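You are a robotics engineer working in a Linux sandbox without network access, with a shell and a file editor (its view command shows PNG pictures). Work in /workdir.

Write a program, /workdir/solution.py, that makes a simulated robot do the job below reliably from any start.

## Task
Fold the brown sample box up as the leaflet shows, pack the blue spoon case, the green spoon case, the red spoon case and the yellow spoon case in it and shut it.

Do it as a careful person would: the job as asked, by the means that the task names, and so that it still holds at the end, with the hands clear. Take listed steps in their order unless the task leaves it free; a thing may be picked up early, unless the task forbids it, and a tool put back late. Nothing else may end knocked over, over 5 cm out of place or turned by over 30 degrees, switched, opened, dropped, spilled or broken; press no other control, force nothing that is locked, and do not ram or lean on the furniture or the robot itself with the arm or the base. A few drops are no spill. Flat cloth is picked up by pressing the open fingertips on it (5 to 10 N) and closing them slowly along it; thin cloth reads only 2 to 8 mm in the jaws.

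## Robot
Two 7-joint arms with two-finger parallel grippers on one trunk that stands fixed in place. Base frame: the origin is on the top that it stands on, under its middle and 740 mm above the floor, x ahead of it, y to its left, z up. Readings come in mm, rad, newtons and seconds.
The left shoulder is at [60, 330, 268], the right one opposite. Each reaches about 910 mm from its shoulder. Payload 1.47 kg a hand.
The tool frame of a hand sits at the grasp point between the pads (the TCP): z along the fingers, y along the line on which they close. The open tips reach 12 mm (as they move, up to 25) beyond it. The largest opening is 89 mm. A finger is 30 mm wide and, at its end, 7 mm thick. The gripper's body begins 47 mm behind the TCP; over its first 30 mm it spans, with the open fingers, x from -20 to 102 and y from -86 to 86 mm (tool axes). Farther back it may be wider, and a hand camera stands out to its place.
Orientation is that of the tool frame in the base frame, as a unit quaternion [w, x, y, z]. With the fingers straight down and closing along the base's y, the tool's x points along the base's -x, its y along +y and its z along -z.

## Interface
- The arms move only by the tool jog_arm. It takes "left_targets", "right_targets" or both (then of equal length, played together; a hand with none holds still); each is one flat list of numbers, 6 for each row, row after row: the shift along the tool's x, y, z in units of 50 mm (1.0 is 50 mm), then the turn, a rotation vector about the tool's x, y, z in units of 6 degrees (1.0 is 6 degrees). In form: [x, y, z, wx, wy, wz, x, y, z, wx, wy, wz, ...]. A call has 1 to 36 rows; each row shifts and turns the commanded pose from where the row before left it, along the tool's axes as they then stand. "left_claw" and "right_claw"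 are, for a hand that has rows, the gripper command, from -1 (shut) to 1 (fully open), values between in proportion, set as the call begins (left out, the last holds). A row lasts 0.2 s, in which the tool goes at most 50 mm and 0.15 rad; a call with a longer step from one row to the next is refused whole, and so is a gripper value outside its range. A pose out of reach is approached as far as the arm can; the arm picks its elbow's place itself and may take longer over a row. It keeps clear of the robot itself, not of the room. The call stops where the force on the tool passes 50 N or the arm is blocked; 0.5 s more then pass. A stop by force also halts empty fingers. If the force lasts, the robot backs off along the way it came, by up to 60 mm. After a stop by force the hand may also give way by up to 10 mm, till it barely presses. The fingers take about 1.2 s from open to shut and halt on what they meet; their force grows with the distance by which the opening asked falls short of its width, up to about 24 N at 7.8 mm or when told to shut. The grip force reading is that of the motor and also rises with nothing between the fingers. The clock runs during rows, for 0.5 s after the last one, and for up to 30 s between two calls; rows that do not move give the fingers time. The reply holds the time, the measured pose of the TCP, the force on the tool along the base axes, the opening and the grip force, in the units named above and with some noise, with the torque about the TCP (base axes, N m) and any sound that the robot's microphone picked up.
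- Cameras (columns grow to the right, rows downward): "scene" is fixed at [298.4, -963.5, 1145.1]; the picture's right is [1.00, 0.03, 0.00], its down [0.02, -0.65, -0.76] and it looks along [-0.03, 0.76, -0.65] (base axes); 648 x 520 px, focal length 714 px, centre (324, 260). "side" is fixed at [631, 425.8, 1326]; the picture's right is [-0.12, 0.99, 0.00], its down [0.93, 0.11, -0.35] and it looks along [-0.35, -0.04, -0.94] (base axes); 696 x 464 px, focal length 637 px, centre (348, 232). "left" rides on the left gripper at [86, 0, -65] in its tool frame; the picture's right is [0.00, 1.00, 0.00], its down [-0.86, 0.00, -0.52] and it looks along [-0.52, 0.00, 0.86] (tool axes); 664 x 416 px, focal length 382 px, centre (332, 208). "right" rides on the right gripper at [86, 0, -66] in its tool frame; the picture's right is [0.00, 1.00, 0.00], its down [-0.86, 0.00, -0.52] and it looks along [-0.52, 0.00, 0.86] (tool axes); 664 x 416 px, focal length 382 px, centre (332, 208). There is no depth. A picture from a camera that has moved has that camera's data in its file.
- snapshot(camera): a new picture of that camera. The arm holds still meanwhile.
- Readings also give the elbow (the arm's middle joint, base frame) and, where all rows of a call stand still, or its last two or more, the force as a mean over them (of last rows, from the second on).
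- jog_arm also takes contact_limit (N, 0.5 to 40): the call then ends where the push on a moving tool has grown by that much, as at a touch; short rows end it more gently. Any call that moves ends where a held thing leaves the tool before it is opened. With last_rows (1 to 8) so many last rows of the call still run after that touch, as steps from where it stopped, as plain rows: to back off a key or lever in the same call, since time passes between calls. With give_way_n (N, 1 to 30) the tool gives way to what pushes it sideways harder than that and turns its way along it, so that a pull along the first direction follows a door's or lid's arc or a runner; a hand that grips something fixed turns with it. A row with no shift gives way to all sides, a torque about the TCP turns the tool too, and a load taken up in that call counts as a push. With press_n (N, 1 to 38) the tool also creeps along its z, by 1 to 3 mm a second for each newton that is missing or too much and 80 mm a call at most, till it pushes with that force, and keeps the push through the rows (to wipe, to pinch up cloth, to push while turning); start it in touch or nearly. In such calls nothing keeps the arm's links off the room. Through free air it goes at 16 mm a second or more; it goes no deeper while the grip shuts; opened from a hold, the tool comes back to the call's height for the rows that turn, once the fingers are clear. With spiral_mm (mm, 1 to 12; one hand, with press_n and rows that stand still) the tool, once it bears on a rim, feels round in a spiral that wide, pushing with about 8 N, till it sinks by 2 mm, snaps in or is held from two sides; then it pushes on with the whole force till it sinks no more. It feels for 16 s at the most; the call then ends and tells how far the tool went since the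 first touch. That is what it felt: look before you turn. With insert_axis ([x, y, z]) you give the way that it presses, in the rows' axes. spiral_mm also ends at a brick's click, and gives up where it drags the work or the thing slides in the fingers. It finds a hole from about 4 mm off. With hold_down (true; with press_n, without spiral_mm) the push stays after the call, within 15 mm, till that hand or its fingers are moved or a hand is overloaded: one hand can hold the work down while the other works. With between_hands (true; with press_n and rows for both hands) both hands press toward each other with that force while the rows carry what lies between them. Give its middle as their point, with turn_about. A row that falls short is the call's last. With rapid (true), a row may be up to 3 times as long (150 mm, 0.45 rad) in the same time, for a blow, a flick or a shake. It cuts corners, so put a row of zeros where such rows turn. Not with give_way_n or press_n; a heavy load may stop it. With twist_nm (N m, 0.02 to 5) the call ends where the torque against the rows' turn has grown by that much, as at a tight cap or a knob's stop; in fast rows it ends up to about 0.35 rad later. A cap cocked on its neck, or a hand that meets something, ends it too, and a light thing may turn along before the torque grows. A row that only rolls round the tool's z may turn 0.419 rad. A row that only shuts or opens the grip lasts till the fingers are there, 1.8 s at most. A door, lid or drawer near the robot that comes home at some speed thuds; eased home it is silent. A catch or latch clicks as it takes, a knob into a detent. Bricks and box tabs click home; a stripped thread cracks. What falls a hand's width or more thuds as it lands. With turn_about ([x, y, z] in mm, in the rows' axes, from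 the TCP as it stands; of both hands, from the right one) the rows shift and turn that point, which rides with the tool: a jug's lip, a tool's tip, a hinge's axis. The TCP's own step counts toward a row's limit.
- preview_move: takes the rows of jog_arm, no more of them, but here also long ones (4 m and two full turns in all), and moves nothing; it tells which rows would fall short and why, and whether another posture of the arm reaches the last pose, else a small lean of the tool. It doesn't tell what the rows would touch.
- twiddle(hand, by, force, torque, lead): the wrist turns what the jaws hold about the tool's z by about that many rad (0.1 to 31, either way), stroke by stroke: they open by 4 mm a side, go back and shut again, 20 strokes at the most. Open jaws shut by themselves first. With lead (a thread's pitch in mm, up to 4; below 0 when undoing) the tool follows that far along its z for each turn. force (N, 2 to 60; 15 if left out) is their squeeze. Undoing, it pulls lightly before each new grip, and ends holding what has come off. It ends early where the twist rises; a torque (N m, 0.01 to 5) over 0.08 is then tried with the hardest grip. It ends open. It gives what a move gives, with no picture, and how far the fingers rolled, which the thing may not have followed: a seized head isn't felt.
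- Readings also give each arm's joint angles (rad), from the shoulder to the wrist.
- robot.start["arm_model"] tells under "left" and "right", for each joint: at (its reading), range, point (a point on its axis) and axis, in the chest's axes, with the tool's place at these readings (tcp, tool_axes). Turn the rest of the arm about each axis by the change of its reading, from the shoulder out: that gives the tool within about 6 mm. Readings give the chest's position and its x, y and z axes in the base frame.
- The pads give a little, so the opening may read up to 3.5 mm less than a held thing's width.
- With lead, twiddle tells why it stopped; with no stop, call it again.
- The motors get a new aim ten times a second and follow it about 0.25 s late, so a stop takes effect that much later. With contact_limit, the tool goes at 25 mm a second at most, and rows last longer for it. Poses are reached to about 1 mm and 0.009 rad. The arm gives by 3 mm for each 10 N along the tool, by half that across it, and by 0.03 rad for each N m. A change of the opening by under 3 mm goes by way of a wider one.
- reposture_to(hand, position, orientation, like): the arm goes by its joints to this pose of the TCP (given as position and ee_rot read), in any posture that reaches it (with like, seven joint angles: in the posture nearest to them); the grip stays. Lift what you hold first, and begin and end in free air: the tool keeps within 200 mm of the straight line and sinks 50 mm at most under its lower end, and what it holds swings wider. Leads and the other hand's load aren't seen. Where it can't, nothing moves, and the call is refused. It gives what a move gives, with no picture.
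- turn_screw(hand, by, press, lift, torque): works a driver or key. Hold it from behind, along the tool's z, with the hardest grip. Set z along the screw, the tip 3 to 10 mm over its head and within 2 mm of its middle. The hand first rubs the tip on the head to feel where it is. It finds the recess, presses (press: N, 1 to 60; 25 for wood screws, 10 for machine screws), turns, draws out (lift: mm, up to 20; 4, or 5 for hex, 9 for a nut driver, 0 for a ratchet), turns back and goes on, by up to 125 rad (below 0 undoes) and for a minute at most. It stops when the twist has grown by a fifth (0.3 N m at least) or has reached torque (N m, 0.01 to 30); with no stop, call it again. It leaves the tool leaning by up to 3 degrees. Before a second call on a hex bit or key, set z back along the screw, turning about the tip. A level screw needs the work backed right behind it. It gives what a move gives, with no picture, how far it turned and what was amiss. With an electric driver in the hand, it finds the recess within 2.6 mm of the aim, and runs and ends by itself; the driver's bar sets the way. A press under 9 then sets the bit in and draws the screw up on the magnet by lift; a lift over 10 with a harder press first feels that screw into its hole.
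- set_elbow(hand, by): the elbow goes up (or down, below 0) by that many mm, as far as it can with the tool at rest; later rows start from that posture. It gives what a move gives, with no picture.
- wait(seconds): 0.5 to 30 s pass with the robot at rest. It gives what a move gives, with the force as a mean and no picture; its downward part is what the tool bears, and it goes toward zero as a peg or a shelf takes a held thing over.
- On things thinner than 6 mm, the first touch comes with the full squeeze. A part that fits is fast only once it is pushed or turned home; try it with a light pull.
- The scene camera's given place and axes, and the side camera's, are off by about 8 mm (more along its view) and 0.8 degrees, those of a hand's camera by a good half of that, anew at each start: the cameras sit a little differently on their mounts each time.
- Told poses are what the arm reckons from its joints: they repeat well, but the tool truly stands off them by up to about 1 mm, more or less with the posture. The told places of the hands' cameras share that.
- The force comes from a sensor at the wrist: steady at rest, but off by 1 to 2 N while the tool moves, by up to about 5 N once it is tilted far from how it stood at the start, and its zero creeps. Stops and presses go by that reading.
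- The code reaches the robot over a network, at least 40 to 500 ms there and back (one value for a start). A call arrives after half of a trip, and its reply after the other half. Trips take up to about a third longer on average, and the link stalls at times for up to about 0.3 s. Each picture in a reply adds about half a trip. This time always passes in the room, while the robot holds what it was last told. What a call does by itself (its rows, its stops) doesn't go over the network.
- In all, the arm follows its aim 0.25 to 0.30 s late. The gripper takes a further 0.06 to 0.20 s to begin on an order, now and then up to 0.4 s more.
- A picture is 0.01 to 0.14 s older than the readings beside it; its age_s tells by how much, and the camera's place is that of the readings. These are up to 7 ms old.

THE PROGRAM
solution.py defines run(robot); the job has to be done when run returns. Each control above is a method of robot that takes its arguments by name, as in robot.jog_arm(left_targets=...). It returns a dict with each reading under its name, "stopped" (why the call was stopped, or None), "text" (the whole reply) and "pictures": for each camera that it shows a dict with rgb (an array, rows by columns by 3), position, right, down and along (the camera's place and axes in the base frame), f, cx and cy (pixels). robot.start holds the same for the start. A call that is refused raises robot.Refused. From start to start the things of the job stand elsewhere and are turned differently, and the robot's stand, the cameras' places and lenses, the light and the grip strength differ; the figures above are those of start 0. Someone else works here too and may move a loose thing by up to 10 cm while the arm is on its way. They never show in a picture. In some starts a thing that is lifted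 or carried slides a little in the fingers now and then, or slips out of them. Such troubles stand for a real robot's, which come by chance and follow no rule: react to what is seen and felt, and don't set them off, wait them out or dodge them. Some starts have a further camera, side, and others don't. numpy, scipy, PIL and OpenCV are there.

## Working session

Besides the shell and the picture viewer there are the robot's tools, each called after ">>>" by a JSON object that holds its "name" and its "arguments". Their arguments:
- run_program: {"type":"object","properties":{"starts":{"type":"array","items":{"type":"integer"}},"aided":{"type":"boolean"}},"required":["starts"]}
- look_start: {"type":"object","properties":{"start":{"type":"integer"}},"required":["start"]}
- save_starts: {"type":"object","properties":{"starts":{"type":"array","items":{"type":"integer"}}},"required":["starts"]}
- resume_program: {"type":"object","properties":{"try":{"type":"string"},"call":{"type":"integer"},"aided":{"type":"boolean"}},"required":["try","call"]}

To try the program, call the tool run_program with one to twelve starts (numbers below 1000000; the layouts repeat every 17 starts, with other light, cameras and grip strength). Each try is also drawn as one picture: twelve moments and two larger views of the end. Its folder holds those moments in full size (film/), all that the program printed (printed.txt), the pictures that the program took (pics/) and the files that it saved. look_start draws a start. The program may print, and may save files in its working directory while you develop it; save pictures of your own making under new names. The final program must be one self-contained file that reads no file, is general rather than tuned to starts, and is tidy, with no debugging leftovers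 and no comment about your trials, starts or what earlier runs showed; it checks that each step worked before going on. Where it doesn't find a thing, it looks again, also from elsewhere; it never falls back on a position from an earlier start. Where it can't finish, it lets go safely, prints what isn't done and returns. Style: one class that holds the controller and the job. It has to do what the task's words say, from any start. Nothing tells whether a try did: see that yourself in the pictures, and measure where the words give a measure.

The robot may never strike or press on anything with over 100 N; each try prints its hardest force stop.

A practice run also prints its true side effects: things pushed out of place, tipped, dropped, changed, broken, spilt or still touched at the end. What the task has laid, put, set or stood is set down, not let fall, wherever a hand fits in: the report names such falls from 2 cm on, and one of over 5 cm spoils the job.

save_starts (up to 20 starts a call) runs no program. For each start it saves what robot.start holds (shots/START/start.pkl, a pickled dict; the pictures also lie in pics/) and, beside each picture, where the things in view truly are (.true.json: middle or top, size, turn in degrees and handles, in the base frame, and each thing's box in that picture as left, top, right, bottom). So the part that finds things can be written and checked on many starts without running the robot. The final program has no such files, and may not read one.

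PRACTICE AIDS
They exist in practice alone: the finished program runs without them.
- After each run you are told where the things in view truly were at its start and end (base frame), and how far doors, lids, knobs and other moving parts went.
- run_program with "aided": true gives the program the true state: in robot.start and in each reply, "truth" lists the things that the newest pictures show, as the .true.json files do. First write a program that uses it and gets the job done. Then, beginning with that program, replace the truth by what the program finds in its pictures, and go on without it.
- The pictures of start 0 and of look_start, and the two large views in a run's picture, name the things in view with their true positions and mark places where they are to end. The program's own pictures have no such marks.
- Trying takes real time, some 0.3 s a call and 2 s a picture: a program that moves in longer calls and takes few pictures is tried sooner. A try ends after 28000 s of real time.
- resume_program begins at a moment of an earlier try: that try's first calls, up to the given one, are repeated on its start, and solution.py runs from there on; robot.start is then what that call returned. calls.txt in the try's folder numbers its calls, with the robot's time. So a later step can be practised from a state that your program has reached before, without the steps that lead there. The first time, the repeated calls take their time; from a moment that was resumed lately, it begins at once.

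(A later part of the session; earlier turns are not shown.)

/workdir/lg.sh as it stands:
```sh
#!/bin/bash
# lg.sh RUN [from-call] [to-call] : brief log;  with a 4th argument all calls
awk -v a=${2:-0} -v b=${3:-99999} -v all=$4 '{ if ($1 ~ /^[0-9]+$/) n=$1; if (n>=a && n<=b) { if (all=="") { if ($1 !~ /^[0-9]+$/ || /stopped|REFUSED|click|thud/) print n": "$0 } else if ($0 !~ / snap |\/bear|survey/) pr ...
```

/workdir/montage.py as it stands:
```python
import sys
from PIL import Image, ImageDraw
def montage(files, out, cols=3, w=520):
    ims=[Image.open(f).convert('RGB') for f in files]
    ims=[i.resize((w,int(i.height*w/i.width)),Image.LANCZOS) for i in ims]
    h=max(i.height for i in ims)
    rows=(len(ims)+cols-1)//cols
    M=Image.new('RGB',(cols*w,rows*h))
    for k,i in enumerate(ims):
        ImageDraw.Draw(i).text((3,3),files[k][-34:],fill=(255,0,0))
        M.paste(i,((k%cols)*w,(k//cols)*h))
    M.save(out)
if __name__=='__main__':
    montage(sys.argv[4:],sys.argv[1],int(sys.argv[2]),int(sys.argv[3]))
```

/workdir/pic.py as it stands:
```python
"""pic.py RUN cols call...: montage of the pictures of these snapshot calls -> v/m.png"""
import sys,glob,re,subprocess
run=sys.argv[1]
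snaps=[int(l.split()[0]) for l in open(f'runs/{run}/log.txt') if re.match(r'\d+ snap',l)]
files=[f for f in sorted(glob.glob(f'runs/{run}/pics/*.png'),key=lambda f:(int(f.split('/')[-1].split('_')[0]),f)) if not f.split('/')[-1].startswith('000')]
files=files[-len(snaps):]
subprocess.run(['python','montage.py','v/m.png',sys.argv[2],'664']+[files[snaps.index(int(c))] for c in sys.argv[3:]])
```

```bash
cd /workdir && cat > lw.sh <<'E'
#!/bin/bash
# lw.sh RUN from to [regex]: calls with the holding hand's force left out
./lg.sh $1 $2 $3 1 | grep -E "${4:-.}" | sed -E 's/ [lr] F\[[^]]*\]//g; s/ [0-9]+s (jog|rep|wai) / /; s/[a-z_]+\/([a-z_]+) /\1 /; s/[a-z_]+\/([a-z_]+) /\1 /' | cut -c1-${W:-120}
E
chmod +x lw.sh; for r in "0 583 624" "2 379 421" "4 369 411" "8 349 391" "13 746 788"; do set -- $r; echo "## $1"; ./lw.sh 066_start$1 $2 $3 "/prise [LR]|lift_front [LR]|steer|roll_front [LR]|TRU|press|click" | awk 'NR<40' | grep -v descend | cut -c1-105; done
```

```text
## 0
600 steer R [54.7 30.9 77.1] F[-0.6 -1. 5.5] g40.3 
601 steer R [52.4 30.9 65.4] F[-0.1 1.1 4.1] g40.3 
602 steer R [49.9 30.7 55.9] F[-1.1 2.6 5.6] g41.2 
603 steer R [51.9 31.2 52.1] F[-0.8 -1.3 4.8] g38.3 stopped in row 3 (right hand): the held thing left th
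604 steer L [-28.1 -45.4 26.8] F[-4.2 -1.4 23.] g0.0 R [52.7 27.7 45.2] F[-1.2 0.4 5.1] g34.6 
605 steer R [54.4 28.9 38.9] F[0.1 -2. 5.3] g30.0 
606 steer R [55.2 30.2 30.6] F[-0.5 -1.8 5.2] g29.0 
 TRU ERR [-0.2 1.9 0.2] tilt 0 LS=89 LBE=82 LFE=90 FW=90 WT=79 RS=89 RBE=91 RFE=90 IW=100
616 press R [64.5 30. 76.6] F[-0.2 -0.1 0.4] g0.0 
 TRU ERR [-0.5 1.2 -0.1] tilt 0 LS=89 LBE=82 LFE=90 FW=89 WT=88 RS=89 RBE=91 RFE=90 IW=92
## 2
397 steer R [55.3 -29.4 78.] F[-0.8 1.3 6.8] g40.3 
398 steer R [52.9 -29.6 67.1] F[-2.4 2.2 11.1] g41.2 
399 steer R [48.4 -29.4 57.3] F[-5.6 3.5 10.7] g43.2 
400 steer R [52.1 -32. 44.7] F[-2.6 1.3 2.9] g35.3 
401 steer R [53.3 -31.2 41.1] F[-0.8 1. 1.] g30.4 stopped in row 3 (right hand): the held thing left the 
402 steer L [-28.1 43.5 26.] F[-3. 2.2 22.8] g0.0 R [56. -31.3 39.5] F[-2.3 -0.7 3.3] g29.7 
403 steer R [56. -29.2 32.4] F[-1.3 -0.5 4.8] g29.7 
 TRU ERR [1.2 -1.1 -0.5] tilt 0 LW=1 RS=89 RFE=90 LBE=90 RBE=83 FW=90 WT=78 RW=1 LS=89 IW=101 LFE=90
413 press R [63.7 -30.3 78.2] F[-0.1 -0. 0.1] g0.0 
 TRU ERR [0.4 -0.4 -0.2] tilt 0 LW=1 RS=89 RFE=90 LBE=90 RBE=83 FW=89 WT=82 RW=1 LS=89 IW=97 LFE=90
## 4
370 prise L [171.1 17. 29.6] F[7.9 0.8 0.3] g0.0 
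371 prise L [168.5 17.5 38.8] F[10.5 0.3 1.3] g0.0 
372 prise L [163.4 18. 50.4] F[12.5 1.4 3.2] g0.0 
373 prise L [152.2 17.5 62.4] F[8.3 3.5 4.1] g0.0 
376 lift_front L [148.4 30.8 64.8] F[0.4 0.2 0.1] g59.5 
379 lift_front L [124.7 36.5 30.3] F[18.1 6.4 5.] g63.2 
380 lift_front L [113.1 28. 41.8] F[-1.6 -1.8 4.1] g4.5 
381 lift_front L [67.7 26.6 90.8] F[5.7 -8.1 7.5] g4.0 
382 lift_front L [71.5 30.4 95.8] F[0.3 0.4 0.3] g40.0 
383 lift_front L [85. 31. 135.] F[-0.4 -0.2 0.1] g40.0 
384 roll_front L [167.4 30.8 82.6] F[-0. 0.3 0.] g40.0 
385 roll_front L [57.6 29.7 88.5] F[-0.3 0.1 5.9] g40.0 
387 steer L [53.1 29.5 81.2] F[-1.9 -1.2 8.3] g40.5 
388 steer L [53. 29.3 67.7] F[-1.1 -2.5 6.3] g40.5 
389 steer L [51.2 30.3 57.3] F[-0.8 -2. 5.7] g40.5 
390 steer L [52.3 31.7 48.4] F[-1.1 -0.4 4.4] g34.5 
391 steer L [53.6 30.4 41.8] F[-2.6 1.6 3.4] g29.2 
392 steer L [54.2 29.1 34.7] F[-3.3 0.4 5.1] g29.2 
393 roll_front L [57.7 28. 35.6] F[-0.4 -2.4 9.2] g18.5 
394 roll_front L [61.7 28.6 35.6] F[-1.8 -3.7 3.1] g10.0 
 TRU ERR [-0.1 1.1 0.4] tilt 0 FW=90 LFE=90 WT=75 IW=104 LS=88 RFE=90 LBE=84 RS=88 RBE=91
402 press L [63.5 30.5 78.9] F[0.2 0.4 -0.3] g0.0 
 TRU ERR [1.5 0.8 0.3] tilt 0 FW=89 LFE=90 WT=89 IW=90 LS=89 RFE=90 LBE=84 RS=89 RBE=91
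## 8
349 prise L [168.3 -16.7 32.4] F[11.6 -3.1 0.5] g0.0 
350 prise L [166.1 -16.9 42.1] F[11.6 -2.3 1.5] g0.0 
351 prise L [160.5 -16.7 53.9] F[13.3 -2.1 4.] g0.0 
352 prise L [149.7 -16.7 64.7] F[7.7 -2.6 3.9] g0.0 
355 lift_front L [148.1 -29.8 64.5] F[0.3 -0.1 0.] g59.6 
358 lift_front L [117. -31.7 34.4] F[7. -1.1 2.8] g61.2 
359 lift_front L [113.8 -29.6 39.2] F[-2.9 1.8 2.7] g3.2 
360 lift_front L [68.5 -29.1 84.8] F[4. 3.3 -3.1] g3.2 
361 lift_front L [70.6 -30.3 95.7] F[0.7 -0.7 0.1] g40.0 
362 lift_front L [84.3 -29.5 135.1] F[-0.2 0.3 0.] g40.0 
363 roll_front L [166.4 -29.6 83.6] F[0.2 -0.4 0.3] g40.0 
364 roll_front L [57.8 -30.3 86.9] F[0.3 0.1 4.6] g40.0 
367 steer L [53.6 -30.5 78.4] F[-1. 1.2 6.4] g40.5 
368 steer L [52.9 -30.5 66.1] F[-0.3 -0.9 4.7] g40.0 
369 steer L [49.4 -30.8 58.] F[-3.9 3.2 10.3] g41.6 
370 steer L [52.6 -30.5 49.] F[-1.9 -1.7 6.6] g35.6 
371 steer L [54.7 -28.9 41.1] F[-1.9 -1. 3.8] g29.3 
372 steer L [54.7 -29.2 32.9] F[-1.8 0.1 3.7] g29.3 
373 roll_front L [59.9 -29.9 32.2] F[4.3 3.3 7.6] g16.8 
374 roll_front L [62.6 -30. 32.3] F[1.1 -1. -3.6] g9.7 
 TRU ERR [1.6 1.3 0.5] tilt 0 FL=72 LBE=91 RBE=87 LS=89 RS=89 RFE=90 FW=90 LFE=90 WT=78 IW=102
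382 press L [62.9 -30.1 79.] F[-0. -0.1 0.] g0.0 
 TRU ERR [1.1 -0.4 0.5] tilt 0 FL=72 LBE=91 RBE=87 LS=89 RS=89 RFE=90 FW=89 LFE=90 WT=89 IW=90
## 13
763 steer R [55.3 -29.9 78.4] F[-0.9 -1.2 7.4] g40.7 
764 steer R [52.4 -29.5 67.4] F[0.6 -1.5 7.9] g41.2 
765 steer R [50.5 -29.7 59.1] F[-1.6 -0.7 11.4] g42.8 
766 steer R [49.1 -30.3 49.4] F[0.5 0.1 -0.2] g33.2 stopped in row 3 (right hand): the held thing left th
767 steer L [-34.7 42.7 26.3] F[-0.1 -0.4 27.2] g0.0 R [51.9 -30.3 46.] F[-2.2 1.4 2.7] g34.4 
768 steer R [54.1 -30.1 40.3] F[-1.7 -0.3 3.3] g29.6 
769 steer R [55.2 -30.2 31.9] F[-2.3 0. 3.5] g29.6 
 TRU ERR [0.6 -0.5 0.2] tilt 0 LFE=90 LS=88 IW=106 WT=73 FW=90 RFE=90 RS=88 LBE=92 RBE=83
778 press R [63.6 -29.8 78.2] F[0.1 0. 0.1] g0.0 
 TRU ERR [2.3 -0.7 -0.3] tilt 0 LFE=90 LS=89 IW=98 WT=81 FW=90 RFE=90 RS=89 LBE=92 RBE=83
```

```bash
cd /workdir && grep -n -i "click" runs/066_start*/log.txt | cut -c1-230; for r in "13 770 787" "2 404 421" "8 380 391"; do set -- $r; echo "## $1"; awk -v a=$2 -v b=$3 '$1 ~ /^[0-9]+$/ && $1>=a && $1<=b' runs/066_start$1/log.txt | grep -E "press|roll_front [LR]" | sed -E 's/ +/ /g; s/ [lr] F\[[^]]*\]//g' | cut -c1-120; done
```

```text
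runs/066_start0/log.txt:735:617 966s jog roll_front/press/bear l F[-3.1 -0.4 22.5] R [64.1 30.1 74.9] F[ 1.  -0.8  6.5] g0.0  heard: click, click
runs/066_start13/log.txt:989:781 1327s jog roll_front/press/bear l F[ 0.4 -0.4 27. ] R [ 65.3 -29.1  74.6] F[-5.4 -2.1 15. ] g0.0  heard: click, click
runs/066_start2/log.txt:520:415 711s jog roll_front/press/bear l F[-0.6  0.  21.4] R [ 64.3 -29.9  74.8] F[-3.7 -3.1 12.4] g0.0  heard: click, click
runs/066_start4/log.txt:506:404 669s jog roll_front/press/bear L [62.8 30.3 74.1] F[1.7 1.9 5.9] g0.0 r F[ 0.1  2.  20. ]  heard: click, click
runs/066_start8/log.txt:479:384 662s jog roll_front/press/bear L [ 62.8 -31.   74.8] F[ 1.2  4.1 10.3] g0.0 r F[-1.1  0.1 21.8]  heard: click, click
## 13
776 1318s jog roll_front/press/descend R [ 63.4 -29.9 126. ] F[-0.3 0.1 0.2] g0.0 
777 1321s jog roll_front/press/descend R [ 63.6 -29.6 84.2] F[ 0.2 -0.1 0.2] g0.0 
778 1323s jog roll_front/press R [ 63.6 -29.8 78.2] F[0.1 0. 0.1] g0.0 
779 1324s jog roll_front/press/bear R [ 64.4 -29.4 76. ] F[-0.8 -0.5 3.6] g0.0 
780 1326s jog roll_front/press/bear R [ 65.1 -29.1 75. ] F[-2.3 -0.6 8.5] g0.0 
781 1327s jog roll_front/press/bear R [ 65.3 -29.1 74.6] F[-5.4 -2.1 15. ] g0.0 heard: click, click
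782 1328s jog roll_front/press/bear R [ 65.6 -29. 74.4] F[-7.6 -3.6 22.8] g0.0 
783 1329s jog roll_front/press/bear R [ 65.7 -28.9 74.3] F[-8.5 -3.8 24.8] g0.0 
784 1330s jog roll_front/press/bear R [ 66.4 -28.5 74.1] F[-9.8 -4.5 28.4] g0.0 
## 2
411 704s jog roll_front/press/descend R [ 63.8 -29.8 126. ] F[0. 0.4 0.1] g0.0 
412 706s jog roll_front/press/descend R [ 64.2 -30.1 83.8] F[0.2 0.1 0.2] g0.0 
413 708s jog roll_front/press R [ 63.7 -30.3 78.2] F[-0.1 -0. 0.1] g0.0 
414 710s jog roll_front/press/bear R [ 64. -29.9 75.4] F[-1.1 -0.7 3.9] g0.0 
415 711s jog roll_front/press/bear R [ 64.3 -29.9 74.8] F[-3.7 -3.1 12.4] g0.0 heard: click, click
416 713s jog roll_front/press/bear R [ 64.4 -29.8 74.6] F[-5.8 -4.1 19.8] g0.0 
417 714s jog roll_front/press/bear R [ 64.6 -29.8 74.4] F[-8.7 -6.2 27.6] g0.0 
## 8
380 654s jog roll_front/press/descend L [ 62.7 -29.6 126.4] F[ 0. 0. -0.1] g0.0 
381 657s jog roll_front/press/descend L [ 62.6 -30.2 84.3] F[-0.1 -0.2 0.2] g0.0 
382 659s jog roll_front/press L [ 62.9 -30.1 79. ] F[-0. -0.1 0. ] g0.0 
383 660s jog roll_front/press/bear L [ 62.8 -30.6 75.4] F[-0.1 -0.1 1.3] g0.0 
384 662s jog roll_front/press/bear L [ 62.8 -31. 74.8] F[ 1.2 4.1 10.3] g0.0 heard: click, click
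385 663s jog roll_front/press/bear L [ 62.8 -31.1 74.4] F[ 0.1 8. 20.2] g0.0 
386 665s jog roll_front/press/bear L [ 62.2 -30.8 73.8] F[ 0.6 10.2 25.5] g0.0 
387 666s jog roll_front/press/bear L [ 61.9 -31. 73.6] F[ 0.5 11.5 28.3] g0.0 
```

```bash
cd /workdir && ./lg.sh 066_start13 788 1072 | grep -E "TRU|STEP" | grep -o -E "^[0-9]+: |STEP [a-z ]*|WT=[0-9]+|IW=[0-9]+|FL=[0-9]+" | tr '\n' ' ' | sed 's/\([0-9]*\):  /\n\1 /g' | awk '{printf "%s | ", $0}' | cut -c1-1800; echo; ./lw.sh 066_start13 1040 1072 | grep -v -E "grip|overlook"
```

```text
 | 788 IW=98 WT=81  | 788 STEP left wing call   | 795 IW=98 WT=81  | 805 IW=99 WT=80  | 811 IW=99 WT=80  | 818 IW=99 WT=80  | 840 IW=99 WT=80  | 840 STEP right wing call   | 844 IW=99 WT=80  | 854 IW=99 WT=80  | 859 IW=99 WT=80  | 866 IW=99 WT=80  | 884 IW=99 WT=80  | 884 STEP flap call   | 888 IW=99 WT=80  | 904 IW=100 WT=79  | 909 IW=100 WT=79  | 917 IW=100 WT=79  | 933 IW=100 WT=79 FL=74  | 933 STEP blue call   | 943 IW=100 WT=79 FL=74  | 948 STEP green call   | 958 IW=100 WT=79 FL=74  | 963 STEP red call   | 973 IW=100 WT=79 FL=74  | 978 STEP yellow call   | 988 IW=100 WT=79 FL=74  | 993 STEP back wall call   | 998 IW=100 WT=79 FL=74  | 1003 IW=101 WT=79 FL=74  | 1024 IW=100 WT=79 FL=74  | 1024 STEP lid call   | 1028 IW=100 WT=79 FL=74  | 1040 IW=101 WT=78 FL=74  | 1047 IW=101 WT=78 FL=74  | 1068 IW=101 WT=78 FL=74  | 1070 IW=101 WT=78 FL=74  | 1072 IW=101 WT=78 FL=74  | 1072 STEP lid call   | 

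 FIT 0.87 [253.1 -361.3 -98.5] RS=90 RFE=90 RBE=90 LS=90 LFE=90 LBE=90 FW=90 WT=90 IW=90 LW=84 RW=83 FL=72 BW=36 LID=3
 TRU ERR [1.2 0.3 0.5] tilt 0 LFE=90 LS=89 IW=101 WT=78 FW=90 RFE=90 RS=89 BW=36 LBE=90 RBE=90 RW=82 LW=83 LID=1 FL=74
1042 travel L [-275.5 -0.2 124.7] F[0. 0.4 0.4] g0.0 
1043 travel R [101.1 -0.2 124.4] F[1.3 -0.7 -0.5] g0.0 
 FIT 0.91 [252.7 -361.4 -98.5] RS=90 RFE=90 RBE=90 LS=90 LFE=90 LBE=90 FW=90 WT=90 IW=90 LW=84 RW=85 FL=70 BW=35 LID=2
 TRU ERR [1.4 -0.1 0.5] tilt 0 LFE=90 LS=89 IW=101 WT=78 FW=90 RFE=90 RS=89 BW=36 LBE=90 RBE=90 RW=82 LW=83 FL=74
1049 descend R [100.5 -0.7 125.3] F[1.5 -1.4 -0.7] g80.0 
1050 descend R [100.8 -0. 42.6] F[-0.1 0.7 0.2] g80.0 
1051 shut_lid R [89. 0.1 42.7] F[0.4 0.7 0.] g80.0 
1052 descend L [-277.2 0.8 125.] F[0.5 0.7 0.1] g84.4 
1053 descend L [-277.8 0.7 42.8] F[-0.5 0. 0.] g84.4 
1054 shut_lid L [-74.6 1.2 95.2] F[-2.1 -0.2 1.3] g84.8 
1055 shut_lid L [-40.7 2.6 80.2] F[-7.3 -1.5 11.5] g84.0 
1056 shut_lid R [94.7 0.2 102.] F[-0. 0.7 0.4] g80.0 
1057 shut_lid R [72.2 -0.6 76.4] F[-0.1 0.6 -0.1] g80.0 
1058 shut_lid L [-39. 2.7 70.9] F[-3.7 -1. 12.5] g85.3 
1059 shut_lid R [109.3 0. 94.2] F[0.1 0.3 0.3] g80.0 
1060 shut_lid L [-38. 3.4 68.] F[-4.1 -1. 14.7] g84.4 
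!! TROUBLE lid the lid jams at 80 degrees
1061 let_go L [-46.2 3.3 67.5] F[-2.5 0.8 5.8] g86.1 
1062 rise L [-46.8 0.8 125.2] F[-0.6 -0.4 -0.4] g84.4 
1063 let_go R [112.8 -0.5 103.2] F[-0.1 0.7 0.1] g80.0 
1064 rise R [112.8 0.1 124.7] F[-0.1 0.6 0.4] g80.0 
 FIT 0.42 [251.1 -358.6 -99.6] RS=90 RFE=90 RBE=90 LS=90 LFE=90 LBE=90 FW=90 WT=90 IW=90 LW=86 RW=82 FL=70 BW=76 LID=27
 TRU ERR [-67.5 0.9 0.4] tilt 0 LFE=90 LS=89 IW=101 WT=78 FW=90 RFE=90 RS=89 BW=47 LBE=90 RBE=90 RW=80 LW=83 LID=21 FL=7
 FIT 0.42 [251.2 -358.8 -99.7] RS=90 RFE=90 RBE=90 LS=90 LFE=90 LBE=90 FW=90 WT=90 IW=90 LW=86 RW=83 FL=70 BW=76 LID=27
 TRU ERR [-67.3 0.9 0.3] tilt 0 LFE=90 LS=89 IW=101 WT=78 FW=90 RFE=90 RS=89 BW=47 LBE=90 RBE=90 RW=80 LW=83 LID=21 FL=7
1071 travel L [-216. 15.2 270.4] F[-0.9 0.5 0.5] g84.4 
 FIT 0.85 [239.6 -425.6 -99.7] RS=90 RFE=90 RBE=90 LS=90 LFE=90 LBE=90 FW=90 WT=90 IW=90 LW=84 RW=81 FL=65 BW=49 LID=19
 TRU ERR [0.5 0.7 0.3] tilt 0 LFE=90 LS=89 IW=101 WT=78 FW=90 RFE=90 RS=88 BW=47 LBE=90 RBE=90 RW=80 LW=83 LID=21 FL=74
== STEP lid call 1072 try 1 t 1854 real 3030
 MOVE right [63.5 32. 50.3] [0. 1. 0.] [239.6 -425.6 -99.7] -> [264.6 -350.6 -99.7] 4 True 4s
```

```bash
cd /workdir && ls runs/066_start13 runs/066_start13/film | head -40 | tr '\n' ' '; for r in "13 1054 1056" "13 1099 1101" "13 1142 1144" "13 1283 1290" "0 843 845" "2 683 685" "8 642 644"; do set -- $r; ./lg.sh 066_start$1 $2 $3 1 | cut -c1-140; done
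```

```text
runs/066_start13: calls.txt film film.png log.txt pics printed.txt solution.py state1024.pkl state1072.pkl state1113.pkl state1156.pkl state1199.pkl state1242.pkl state1297.pkl state1341.pkl state311.pkl state538.pkl state573.pkl state608.pkl state630.pkl state667.pkl state685.pkl state704.pkl state74.pkl state788.pkl state840.pkl state884.pkl state933.pkl state948.pkl state963.pkl state978.pkl state993.pkl  runs/066_start13/film: 00_0s.png 01_52s.png 02_151s.png 03_239s.png 04_370s.png 1054 1825s jog shut_lid L [-74.6 1.2 95.2] F[-2.1 -0.2 1.3] g84.8 
1055 1827s jog shut_lid L [-40.7 2.6 80.2] F[-7.3 -1.5 11.5] g84.0 
1056 1831s jog shut_lid l F[-2.6 0.1 5.2] R [94.7 0.2 102.] F[-0. 0.7 0.4] g80.0 
1099 1917s jog shut_lid L [-73.2 0.4 93.7] F[-1.4 0.4 0.2] g84.4 
1100 1920s jog shut_lid L [-40.5 2.5 79.5] F[-8. -2.3 11.9] g84.0 
1101 1923s jog shut_lid l F[-3.5 0.2 7.8] R [94.6 0. 101.5] F[0.3 -0.4 0.3] g80.4 
1142 2003s jog shut_lid L [-73.2 -0.1 94.6] F[-1.1 0.1 0.2] g84.4 
1143 2006s jog shut_lid L [-40.6 1.9 80.4] F[-5.1 -0.8 11.] g84.0 r F[4. -0.3 -2.1] 
1144 2009s jog shut_lid l F[-3.6 -0.1 10.] R [95.3 -0.1 102.] F[-0.1 0.1 -0.5] g79.6 
!! TROUBLE lid the left hand finds nothing to press on
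1290 2296s jog withdraw/let_go L [-45.2 -0.6 24.5] F[1.1 0. 1.9] g84.4 
843 1355s jog shut_lid R [-73.2 0.1 94.9] F[-1.8 -0.6 1.4] g84.8 
844 1358s jog shut_lid R [-40.5 -0.1 70.7] F[-1.6 0.1 1.3] g85.1 
845 1361s jog shut_lid L [94.8 0.4 101.1] F[-0.1 0.4 0.] g80.5 
683 1185s jog shut_lid/descend R [-277.2 -0.1 42.4] F[0.2 0.1 0.1] g84.5 
684 1192s jog shut_lid R [-73.2 0.2 94.2] F[-1.5 -1.4 1.4] g84.8 
685 1195s jog shut_lid R [-40.6 -0.6 69.9] F[-1.5 -0. 1.2] g85.1 
642 1154s jog shut_lid L [94.9 0.1 101.8] F[-0.3 -0.1 -0.5] g80.4 
643 1157s jog shut_lid L [72.3 -0.3 76.5] F[1.2 -0.2 0.4] g80.4 
644 1160s jog shut_lid R [-39.6 -0.3 63.3] F[-1. -0.8 4.2] g85.3 
```

View /workdir/runs/066_start13/film.png

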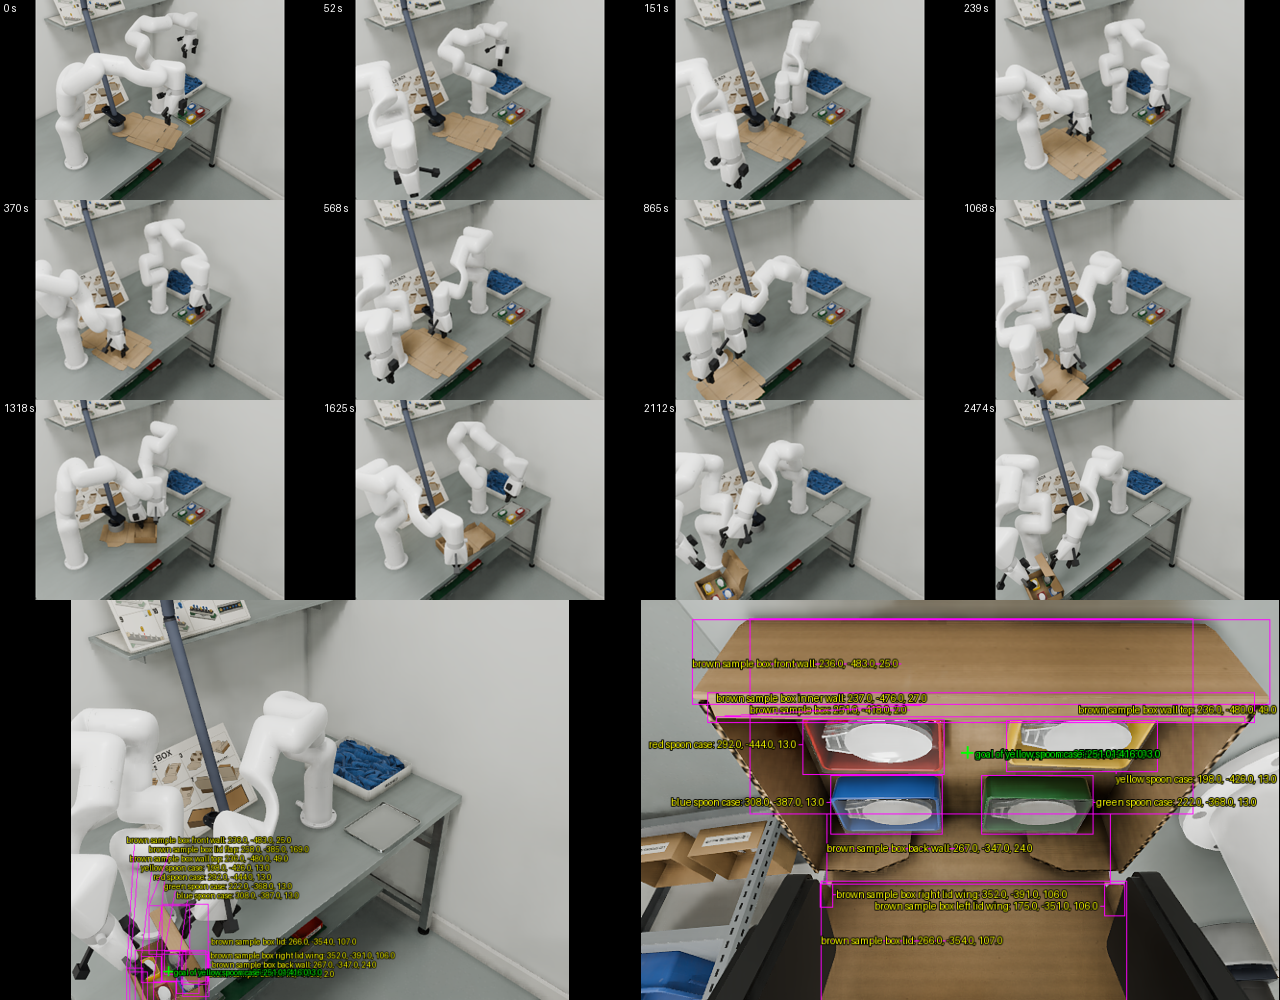

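```bash
cd /workdir && grep -n -A14 "def crease(self" runs/064_start0/solution.py | tail -9; for r in 064_start0 064_start1 064_start2 066_start0 066_start2 066_start8 066_start4 066_start13; do echo -n "$r: "; ./lg.sh $r | grep -A2 -E "STEP (lid|back wall|blue) call" | grep TRU | head -1 | grep -o -E "(LW|RW|LS|RS|FL)=[0-9]+" | tr '\n' ' '; ./lg.sh $r | grep TRU | tail -1 | grep -o -E "(LW|RW|LS|RS|FL|LID)=[0-9]+" | tr '\n' ' '; echo; done; grep -n "wing" runs/066_start13/log.txt | head -0; ./lw.sh 066_start13 811 884 "crease [LR]|TRU" | cut -c1-150
```

```text
1309-        if self.folds.get(name, 0) < 40:
1310-            self.prise(hand, at, way.out, length, max(0, self.folds.get(name, 0)))
1311-        else:
1312-            self.go(hand, [at(length + 14, 45), at(length + 14, 20)])
1313-        radius, last = (33, 171) if 'side' in name else (28, 168 if 'wing' in name else 135)
1314-        path = [at(length * cos(a) + 8, .6 * length + 1) for a in (60, 70, 80)]
1315-        path += [at(radius * cos(a) + 1.5 * sin(a) + 6.5 * min(1, (180 - a) / 30), 1.5 + radius * sin(a) - 1.5 * cos(a))
1316-                 for a in np.linspace(90, last, 10)]
1317-        self.go(hand, path, step=6, rest=1)
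064_start0: LS=89 LW=82 RS=89 FL=64 RW=83 LS=89 LW=78 LID=51 RS=89 FL=50 RW=82 
064_start1: LS=89 LW=83 RS=89 RW=83 FL=66 LS=89 LW=82 LID=48 RS=89 RW=82 FL=67 
064_start2: LW=85 FL=65 RS=89 RW=85 LS=89 LW=85 FL=25 RS=89 RW=84 LS=89 
066_start0: LS=89 LW=82 RS=89 FL=73 RW=83 LS=89 LW=82 LID=96 RS=89 FL=84 RW=83 
066_start2: LW=85 FL=74 RS=89 RW=85 LS=89 LW=85 FL=84 LID=96 RS=89 RW=85 LS=89 
066_start8: LW=85 FL=66 RW=83 LS=89 RS=89 LID=96 LW=85 FL=84 RW=83 LS=89 RS=89 
066_start4: LS=89 RS=89 LW=81 RW=83 FL=74 
066_start13: LS=89 RS=89 RW=82 LW=83 FL=74 LS=88 RS=88 RW=72 LW=83 LID=22 FL=71 
 TRU ERR [-1.2 -0.6 -0.1] tilt 0 LFE=90 LS=89 IW=99 WT=80 FW=90 RFE=90 RS=89 LBE=92 RBE=83
 TRU ERR [0.6 0. -0.1] tilt 0 LFE=90 LS=89 IW=99 WT=80 FW=90 RFE=90 RS=89 LBE=92 RBE=83
835 crease L [-185.1 -64.2 34.5] F[-0.4 -3.1 3.] g0.0 
836 crease L [-184.8 -63.1 93.4] F[0. 0.3 0.4] g0.0 
 TRU ERR [0.2 -1.3 -0.7] tilt 0 LFE=90 LS=89 IW=99 WT=80 FW=90 RFE=90 RS=89 LBE=92 RBE=83 LW=83
 TRU ERR [-0.2 0.3 0.1] tilt 0 LFE=90 LS=89 IW=99 WT=80 FW=90 RFE=90 RS=89 LBE=92 RBE=83 LW=83
 TRU ERR [0.5 0.3 0.2] tilt 0 LFE=90 LS=89 IW=99 WT=80 FW=90 RFE=90 RS=89 LBE=92 RBE=83 LW=83
 TRU ERR [0.7 -0.5 -0.2] tilt 0 LFE=90 LS=89 IW=99 WT=80 FW=90 RFE=90 RS=89 LBE=92 RBE=83 LW=83
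 TRU ERR [-1.6 -0.4 0.] tilt 0 LFE=90 LS=89 IW=99 WT=80 FW=90 RFE=90 RS=89 LBE=92 RBE=83 LW=83
 TRU ERR [0.3 -1.2 -0.7] tilt 0 LFE=90 LS=89 IW=99 WT=80 FW=90 RFE=90 RS=89 LBE=92 RBE=83 RW=82 LW=83
```

```bash
cd /workdir && ./lw.sh 066_start4 643 706 | cut -c1-150; grep -A4 "TROUBLE red the left" runs/066_start4/log.txt | cut -c1-400; echo; ./lw.sh 066_start2 628 640 | cut -c1-150;  grep -A3 "TROUBLE back wall" runs/066_start2/log.txt | cut -c1-400
```

```text
 CASE blue [269.9 -55. 18.] 0.49 true ([271.0, -54.0, 13.0], -161.0, 0)
== STEP green call 643 try 0 t 1082 real 1911
644 grip L [-29.2 -42.2 124.7] F[-0.2 -0.3 -0.4] g0.0 R [-220.5 0.2 125.8] F[-0. -0.3 -0.2] g0.0 
645 travel L [253.6 -149. 125.] F[0.1 -0. -0.5] g0.0 
646 travel L [414. -196.3 125.5] F[-0.4 -0.2 -0.3] g0.0 
647 grip L [414.1 -196.3 125.4] F[-0.2 -0.2 -0.4] g52.0 
 CASE green [256.1 419.1 84.] 0.73 true ([257.0, 419.0, 14.0], 84.0, 0)
649 pack L [419.8 -188. 61.9] F[0.1 -0.1 -0.2] g52.0 
650 pack L [421.3 -184. 32.3] F[0.1 0.1 0.1] g52.0 
651 grip L [421.1 -184. 32.2] F[-0.1 0.1 0.2] g37.5 
652 rise L [421.1 -183.4 124.8] F[0.1 -0.3 -0.6] g10.5 
653 travel L [421.3 -183.6 124.8] F[0.1 -0.3 -0.2] g0.0 stopped (left hand): the held thing left the tool
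!! TROUBLE green stopped (left hand): the held thing left the tool
 TEXT stops so far: 1, the hardest at 50 N | stopped (left hand): the held thing left the tool
 ARM left [258.9 418.8 124.8] x [0.1 1. -0.] q [-0.4 -0.7 -0. 2.9 -0.1 1. 1.2] el [-75. 281.1 529.] model el [-74.6 278.
 ARM right [292.4 -247.9 125.8] x [0.9 0.3 0.] q [0.2 -0.7 0.1 2.9 0.1 0.9 -0.1] el [-84.8 -356.8 527.] model el [-77.7 
654 overlook L [421.2 -182.9 269.8] F[-0.2 -0.2 -0.6] g0.0 
655 overlook R [-220.8 0.4 198.2] F[-0.1 0.1 -0.3] g0.0 
 FIT 0.84 [222.8 -37.4 108.4] LS=90 LFE=90 LBE=90 RS=90 RFE=90 RBE=90 FW=90 WT=90 IW=90 LW=86 RW=84 FL=74
 TRU ERR [-0.4 0.3 0.4] tilt 0 FW=89 LFE=90 WT=84 IW=95 LS=89 RFE=90 LBE=82 RS=89 LW=81 RBE=91 RW=83 FL=74
== STEP green call 657 try 1 t 1103 real 1934
658 travel L [200.3 -148.1 270.5] F[-0.2 -0.3 0.1] g0.0 
 CASE green None 0.38 true ([253.0, 418.0, 14.0], 79.0, 0)
660 travel L [169.6 -85. 270.2] F[-0.2 -0.6 -0.6] g0.0 
 CASE green [253.4 419.2 78.] 0.70 true ([253.0, 418.0, 14.0], 79.0, 0)
662 travel L [415.5 -186.8 125.3] F[-0.1 0. -0.6] g0.0 
663 grip L [415.6 -186.7 125.1] F[-0.2 -0. -0.4] g52.5 
 CASE green [252.5 417.4 78.] 0.73 true ([253.0, 418.0, 14.0], 79.0, 0)
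665 pack L [418.4 -177.1 61.7] F[-0. -0.1 -0.7] g52.5 
666 pack L [420.9 -174.5 32.4] F[-0.1 -0.5 -0.4] g52.5 
667 grip L [420.9 -174.2 32.3] F[0.3 -0.5 -0.2] g37.5 
668 rise L [420.4 -173.8 125.7] F[-0.4 -0.5 -1.2] g37.5 
669 travel L [258.9 -148.4 124.5] F[0.1 -0.9 -0.6] g37.5 
670 travel L [22.4 -41.9 125.1] F[-0.3 -0.5 -0.9] g37.5 
 FIT 0.96 [220.5 -38.6 108.7] LS=90 LFE=90 LBE=90 RS=90 RFE=90 RBE=90 FW=90 WT=90 IW=90 LW=83 RW=84 FL=74
 TRU ERR [-0.7 2.9 0.7] tilt 0 FW=89 LFE=90 WT=84 IW=95 LS=89 RFE=90 LBE=82 RS=89 LW=81 RBE=91 RW=83 FL=74
672 set_down L [23.8 -42.3 124.8] F[-0.2 -0.2 -0.7] g37.5 
673 set_down L [22.7 -42.1 33.1] F[0.1 -0.8 0.5] g37.5 stopped in row 19 (left hand): the force on the tool changed by a
674 grip L [22.8 -42. 33.] F[0.1 -0.4 0.] g45.2 
675 rise L [23. -42.6 125.6] F[-0.1 -0.5 -0.3] g45.2 
 CASE green [249.4 -5.9 18.] 0.48 true ([252.0, -4.0, 13.0], -161.0, 0)
== STEP red call 676 try 0 t 1138 real 1976
677 grip L [22.9 -42.6 125.1] F[-0.3 -0.4 -0.8] g0.0 R [-221.6 -0.9 197.9] F[-0.2 0.1 0.4] g0.0 
678 travel L [423.5 -102.1 124.9] F[-0.2 -0.5 -0.3] g0.0 
679 grip L [423.2 -102.1 124.8] F[-0.2 -0.6 -0.4] g52.5 
 CASE red None 0.00 true ([177.0, 326.0, 14.0], 82.0, 0)
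!! TROUBLE red the red case is not where it was
681 overlook L [423.5 -101.8 270.2] F[-0.3 -0.6 -0.3] g52.5 
682 overlook 
 FIT 0.84 [222.9 -36.9 108.4] LS=90 LFE=90 LBE=90 RS=90 RFE=90 RBE=90 FW=90 WT=90 IW=90 LW=83 RW=84 FL=74
 TRU ERR [-0.8 0.4 -0.6] tilt 0 FW=89 LFE=90 WT=84 IW=95 LS=89 RFE=90 LBE=82 RS=89 LW=81 RBE=91 RW=83 FL=74
== STEP red call 684 try 1 t 1149 real 1990
685 travel R [-5.1 -132.2 270.] F[-0.2 0.2 -0.2] g0.0 
 CASE red [175. 328.1 81.] 0.53 true ([177.0, 326.0, 14.0], 82.0, 0)
687 grip L [423. -97.3 270.] F[-0. -0.3 -0.1] g0.0 R [-5.8 -132.2 270.] F[-0.2 0.2 -0.1] g0.0 
688 travel L [422.1 -101.6 124.9] F[-0.1 -0.3 0.] g0.0 
689 grip L [422.4 -102. 125.1] F[0. -0.5 -0.5] g52.5 
 CASE red None 0.00 true ([177.0, 326.0, 14.0], 82.0, 0)
!! TROUBLE red the red case is not where it was
691 overlook L [422.1 -101.3 270.] F[-0.3 -0.9 -0.3] g52.5 
692 overlook 
 FIT 0.91 [222.6 -36.1 108.5] LS=90 LFE=90 LBE=90 RS=90 RFE=90 RBE=90 FW=90 WT=90 IW=90 LW=84 RW=88 FL=74
 TRU ERR [-0. 0.4 -0.5] tilt 0 FW=89 LFE=90 WT=84 IW=95 LS=89 RFE=90 LBE=82 RS=89 LW=81 RBE=91 RW=83 FL=74
== STEP red call 694 try 2 t 1162 real 2006
695 travel R [-5.1 -132.2 270.] F[-0. 0.2 -0.1] g0.0 
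 CASE red [174.2 328.5 81.] 0.54 true ([177.0, 326.0, 14.0], 82.0, 0)
697 grip L [421.3 -101.9 269.9] F[-0.3 -0.5 -0.5] g0.0 R [-5.2 -132.2 270.] F[-0.2 0.4 0.1] g0.0 
698 travel L [293.7 -53. 124.6] F[0.1 -0.3 -1.] g0.0 
699 grip L [293.8 -53.1 125.7] F[-0.1 -0.4 -1.] g52.5 
 CASE red [176.5 327.4 81.] 0.79 true ([177.0, 326.0, 14.0], 82.0, 0)
701 pack L [324.4 -63.3 69.4] F[-0.6 -0.4 -0.5] g52.5 
702 arrive L [318.8 -61.6 79.7] F[-0.5 -0.3 -0.3] g52.5 
!! TROUBLE red the left hand stayed 12 mm short of its aim
 TEXT left joints allow a turn about the tool's z of: [4.712, -0.524] | right joints allow a turn about the tool's z of:
 ARM left [179.9 285.7 79.7] x [0.2 0.7 0.6] q [0.9 -0.4 0. 3. -0.3 1.2 2.5] el [15.9 386. 556.9] model el [20.1 388.3 5
 ARM right [349.7 0.9 270.] x [0.9 -0.5 -0.] q [0.8 -0.1 0.1 2.1 0. 1.2 1.4] el [69.1 -317.2 565.1] model el [70.2 -318.
703 let_go L [312.4 -59.8 87.1] F[-0.1 0.1 -0.6] g52.5 
704 arrive L [306.8 -58. 97.4] F[-0.2 -0.2 -0.8] g52.5 
705 overlook L [307.2 -58.1 279.9] F[-0.3 -0.2 -1.4] g52.5 
706 arrive L [301. -57. 290.2] F[0. -0.2 -1.] g52.5 
END t 1184 real 2033
!! TROUBLE red the left hand stayed 12 mm short of its aim
   TEXT left joints allow a turn about the tool's z of: [4.712, -0.524] | right joints allow a turn about the tool's z of: [1.571, -4.363] | stops so far: 1, the hardest at 50 N
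   ARM left [179.9 285.7  79.7] x [0.2 0.7 0.6] q [ 0.9 -0.4  0.   3.  -0.3  1.2  2.5] el [ 15.9 386.  556.9] model el [ 20.1 388.3 557.3]
   ARM right [349.7   0.9 270. ] x [ 0.9 -0.5 -0. ] q [ 0.8 -0.1  0.1  2.1  0.   1.2  1.4] el [  69.1 -317.2  565.1] model el [  70.2 -318.2  565.4]
703 1180s jog withdraw/let_go L [312.4 -59.8  87.1] F[-0.1  0.1 -0.6] g52.5 

628 set_down R [-28.6 41.6 125.1] F[-0.2 0.2 0.] g36.0 
629 set_down R [-29.1 41.5 31.6] F[-0.4 0.3 0.6] g36.0 stopped in row 19 (right hand): the force on the tool changed by 
630 grip R [-29. 41.7 31.5] F[-0. 0.1 0.] g43.9 
631 rise R [-29.7 42.1 124.4] F[-0.3 -0.3 0.] g43.9 
 CASE yellow [305.6 -300. 153.] 0.39 true ([303.0, -300.0, 13.0], 152.0, 0)
== STEP back wall call 632 try 0 t 1089 real 1824
633 grip L [402.4 221.3 169.9] F[-0.3 -0.6 0.4] g0.0 R [-29.6 41.7 125.6] F[-0.2 -0. 0.] g0.0 
634 travel R [-247.1 -0.4 125.2] F[-0. -0.1 0.3] g0.0 
635 travel L [402. 222. 270.7] F[-0.3 -0.1 0.2] g0.0 
636 travel L [240.5 51.4 320.6] F[-0. -0.6 0.8] g0.0 stopped (left hand): the force on the tool passed its limit at 50 N
!! TROUBLE back wall stopped (left hand): the force on the tool passed its limit at 50 N (the readings are from after th
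 TEXT the left forearm leant on something, up to 9 N | stops so far: 3, the hardest at 50 N | stopped (left hand): the f
 ARM left [420.9 -57.4 320.6] x [0.6 -0.8 -0.] q [0.8 0.2 0. 1.6 -0. 1.4 -0.1] el [133.2 255. 547.] model el [131.5 253.
 ARM right [239.6 -513.3 125.3] x [0.9 -0.5 -0.] q [-1. -0.5 0. 2.8 0.3 1. -0.7] el [13.1 -253. 552.] model el [10.7 -25
637 overlook 
638 overlook R [-246.6 -0.4 269.8] F[-0.2 0.1 -0.1] g0.0 
 FIT 0.91 [351.6 -295.4 422.] RS=90 RFE=90 RBE=90 LS=90 LFE=90 LBE=90 FW=90 WT=90 IW=90 LW=86 RW=87 FL=77
 TRU ERR [-1.8 -1.6 -0.] tilt 0 LW=85 FL=74 RS=89 RFE=90 LBE=85 RBE=83 FW=89 WT=82 RW=85 LS=89 IW=97 LFE=90
== STEP back wall call 640 try 1 t 1100 real 1840
!! TROUBLE back wall stopped (left hand): the force on the tool passed its limit at 50 N (the readings are from after the stop); the commanded pose is now the measured one
   TEXT the left forearm leant on something, up to 9 N | stops so far: 3, the hardest at 50 N | stopped (left hand): the force on the tool passed its limit at 50 N (the readings are from after the stop); the commanded pose is now the measured one
   ARM left [420.9 -57.4 320.6] x [ 0.6 -0.8 -0. ] q [ 0.8  0.2  0.   1.6 -0.   1.4 -0.1] el [133.2 255.  547. ] model el [131.5 253.4 546.8]
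   ARM right [ 239.6 -513.3  125.3] x [ 0.9 -0.5 -0. ] q [-1.  -0.5  0.   2.8  0.3  1.  -0.7] el [  13.1 -253.   552. ] model el [  10.7 -254.8  552. ]
```

```bash
cd /workdir && python pic.py 066_start4 2 659 680 686 700; grep -E "^70[01]" runs/066_start4/calls.txt | cut -c1-600
```

```text
700 1176.4 s snapshot
701 1178.5 s jog_arm
```

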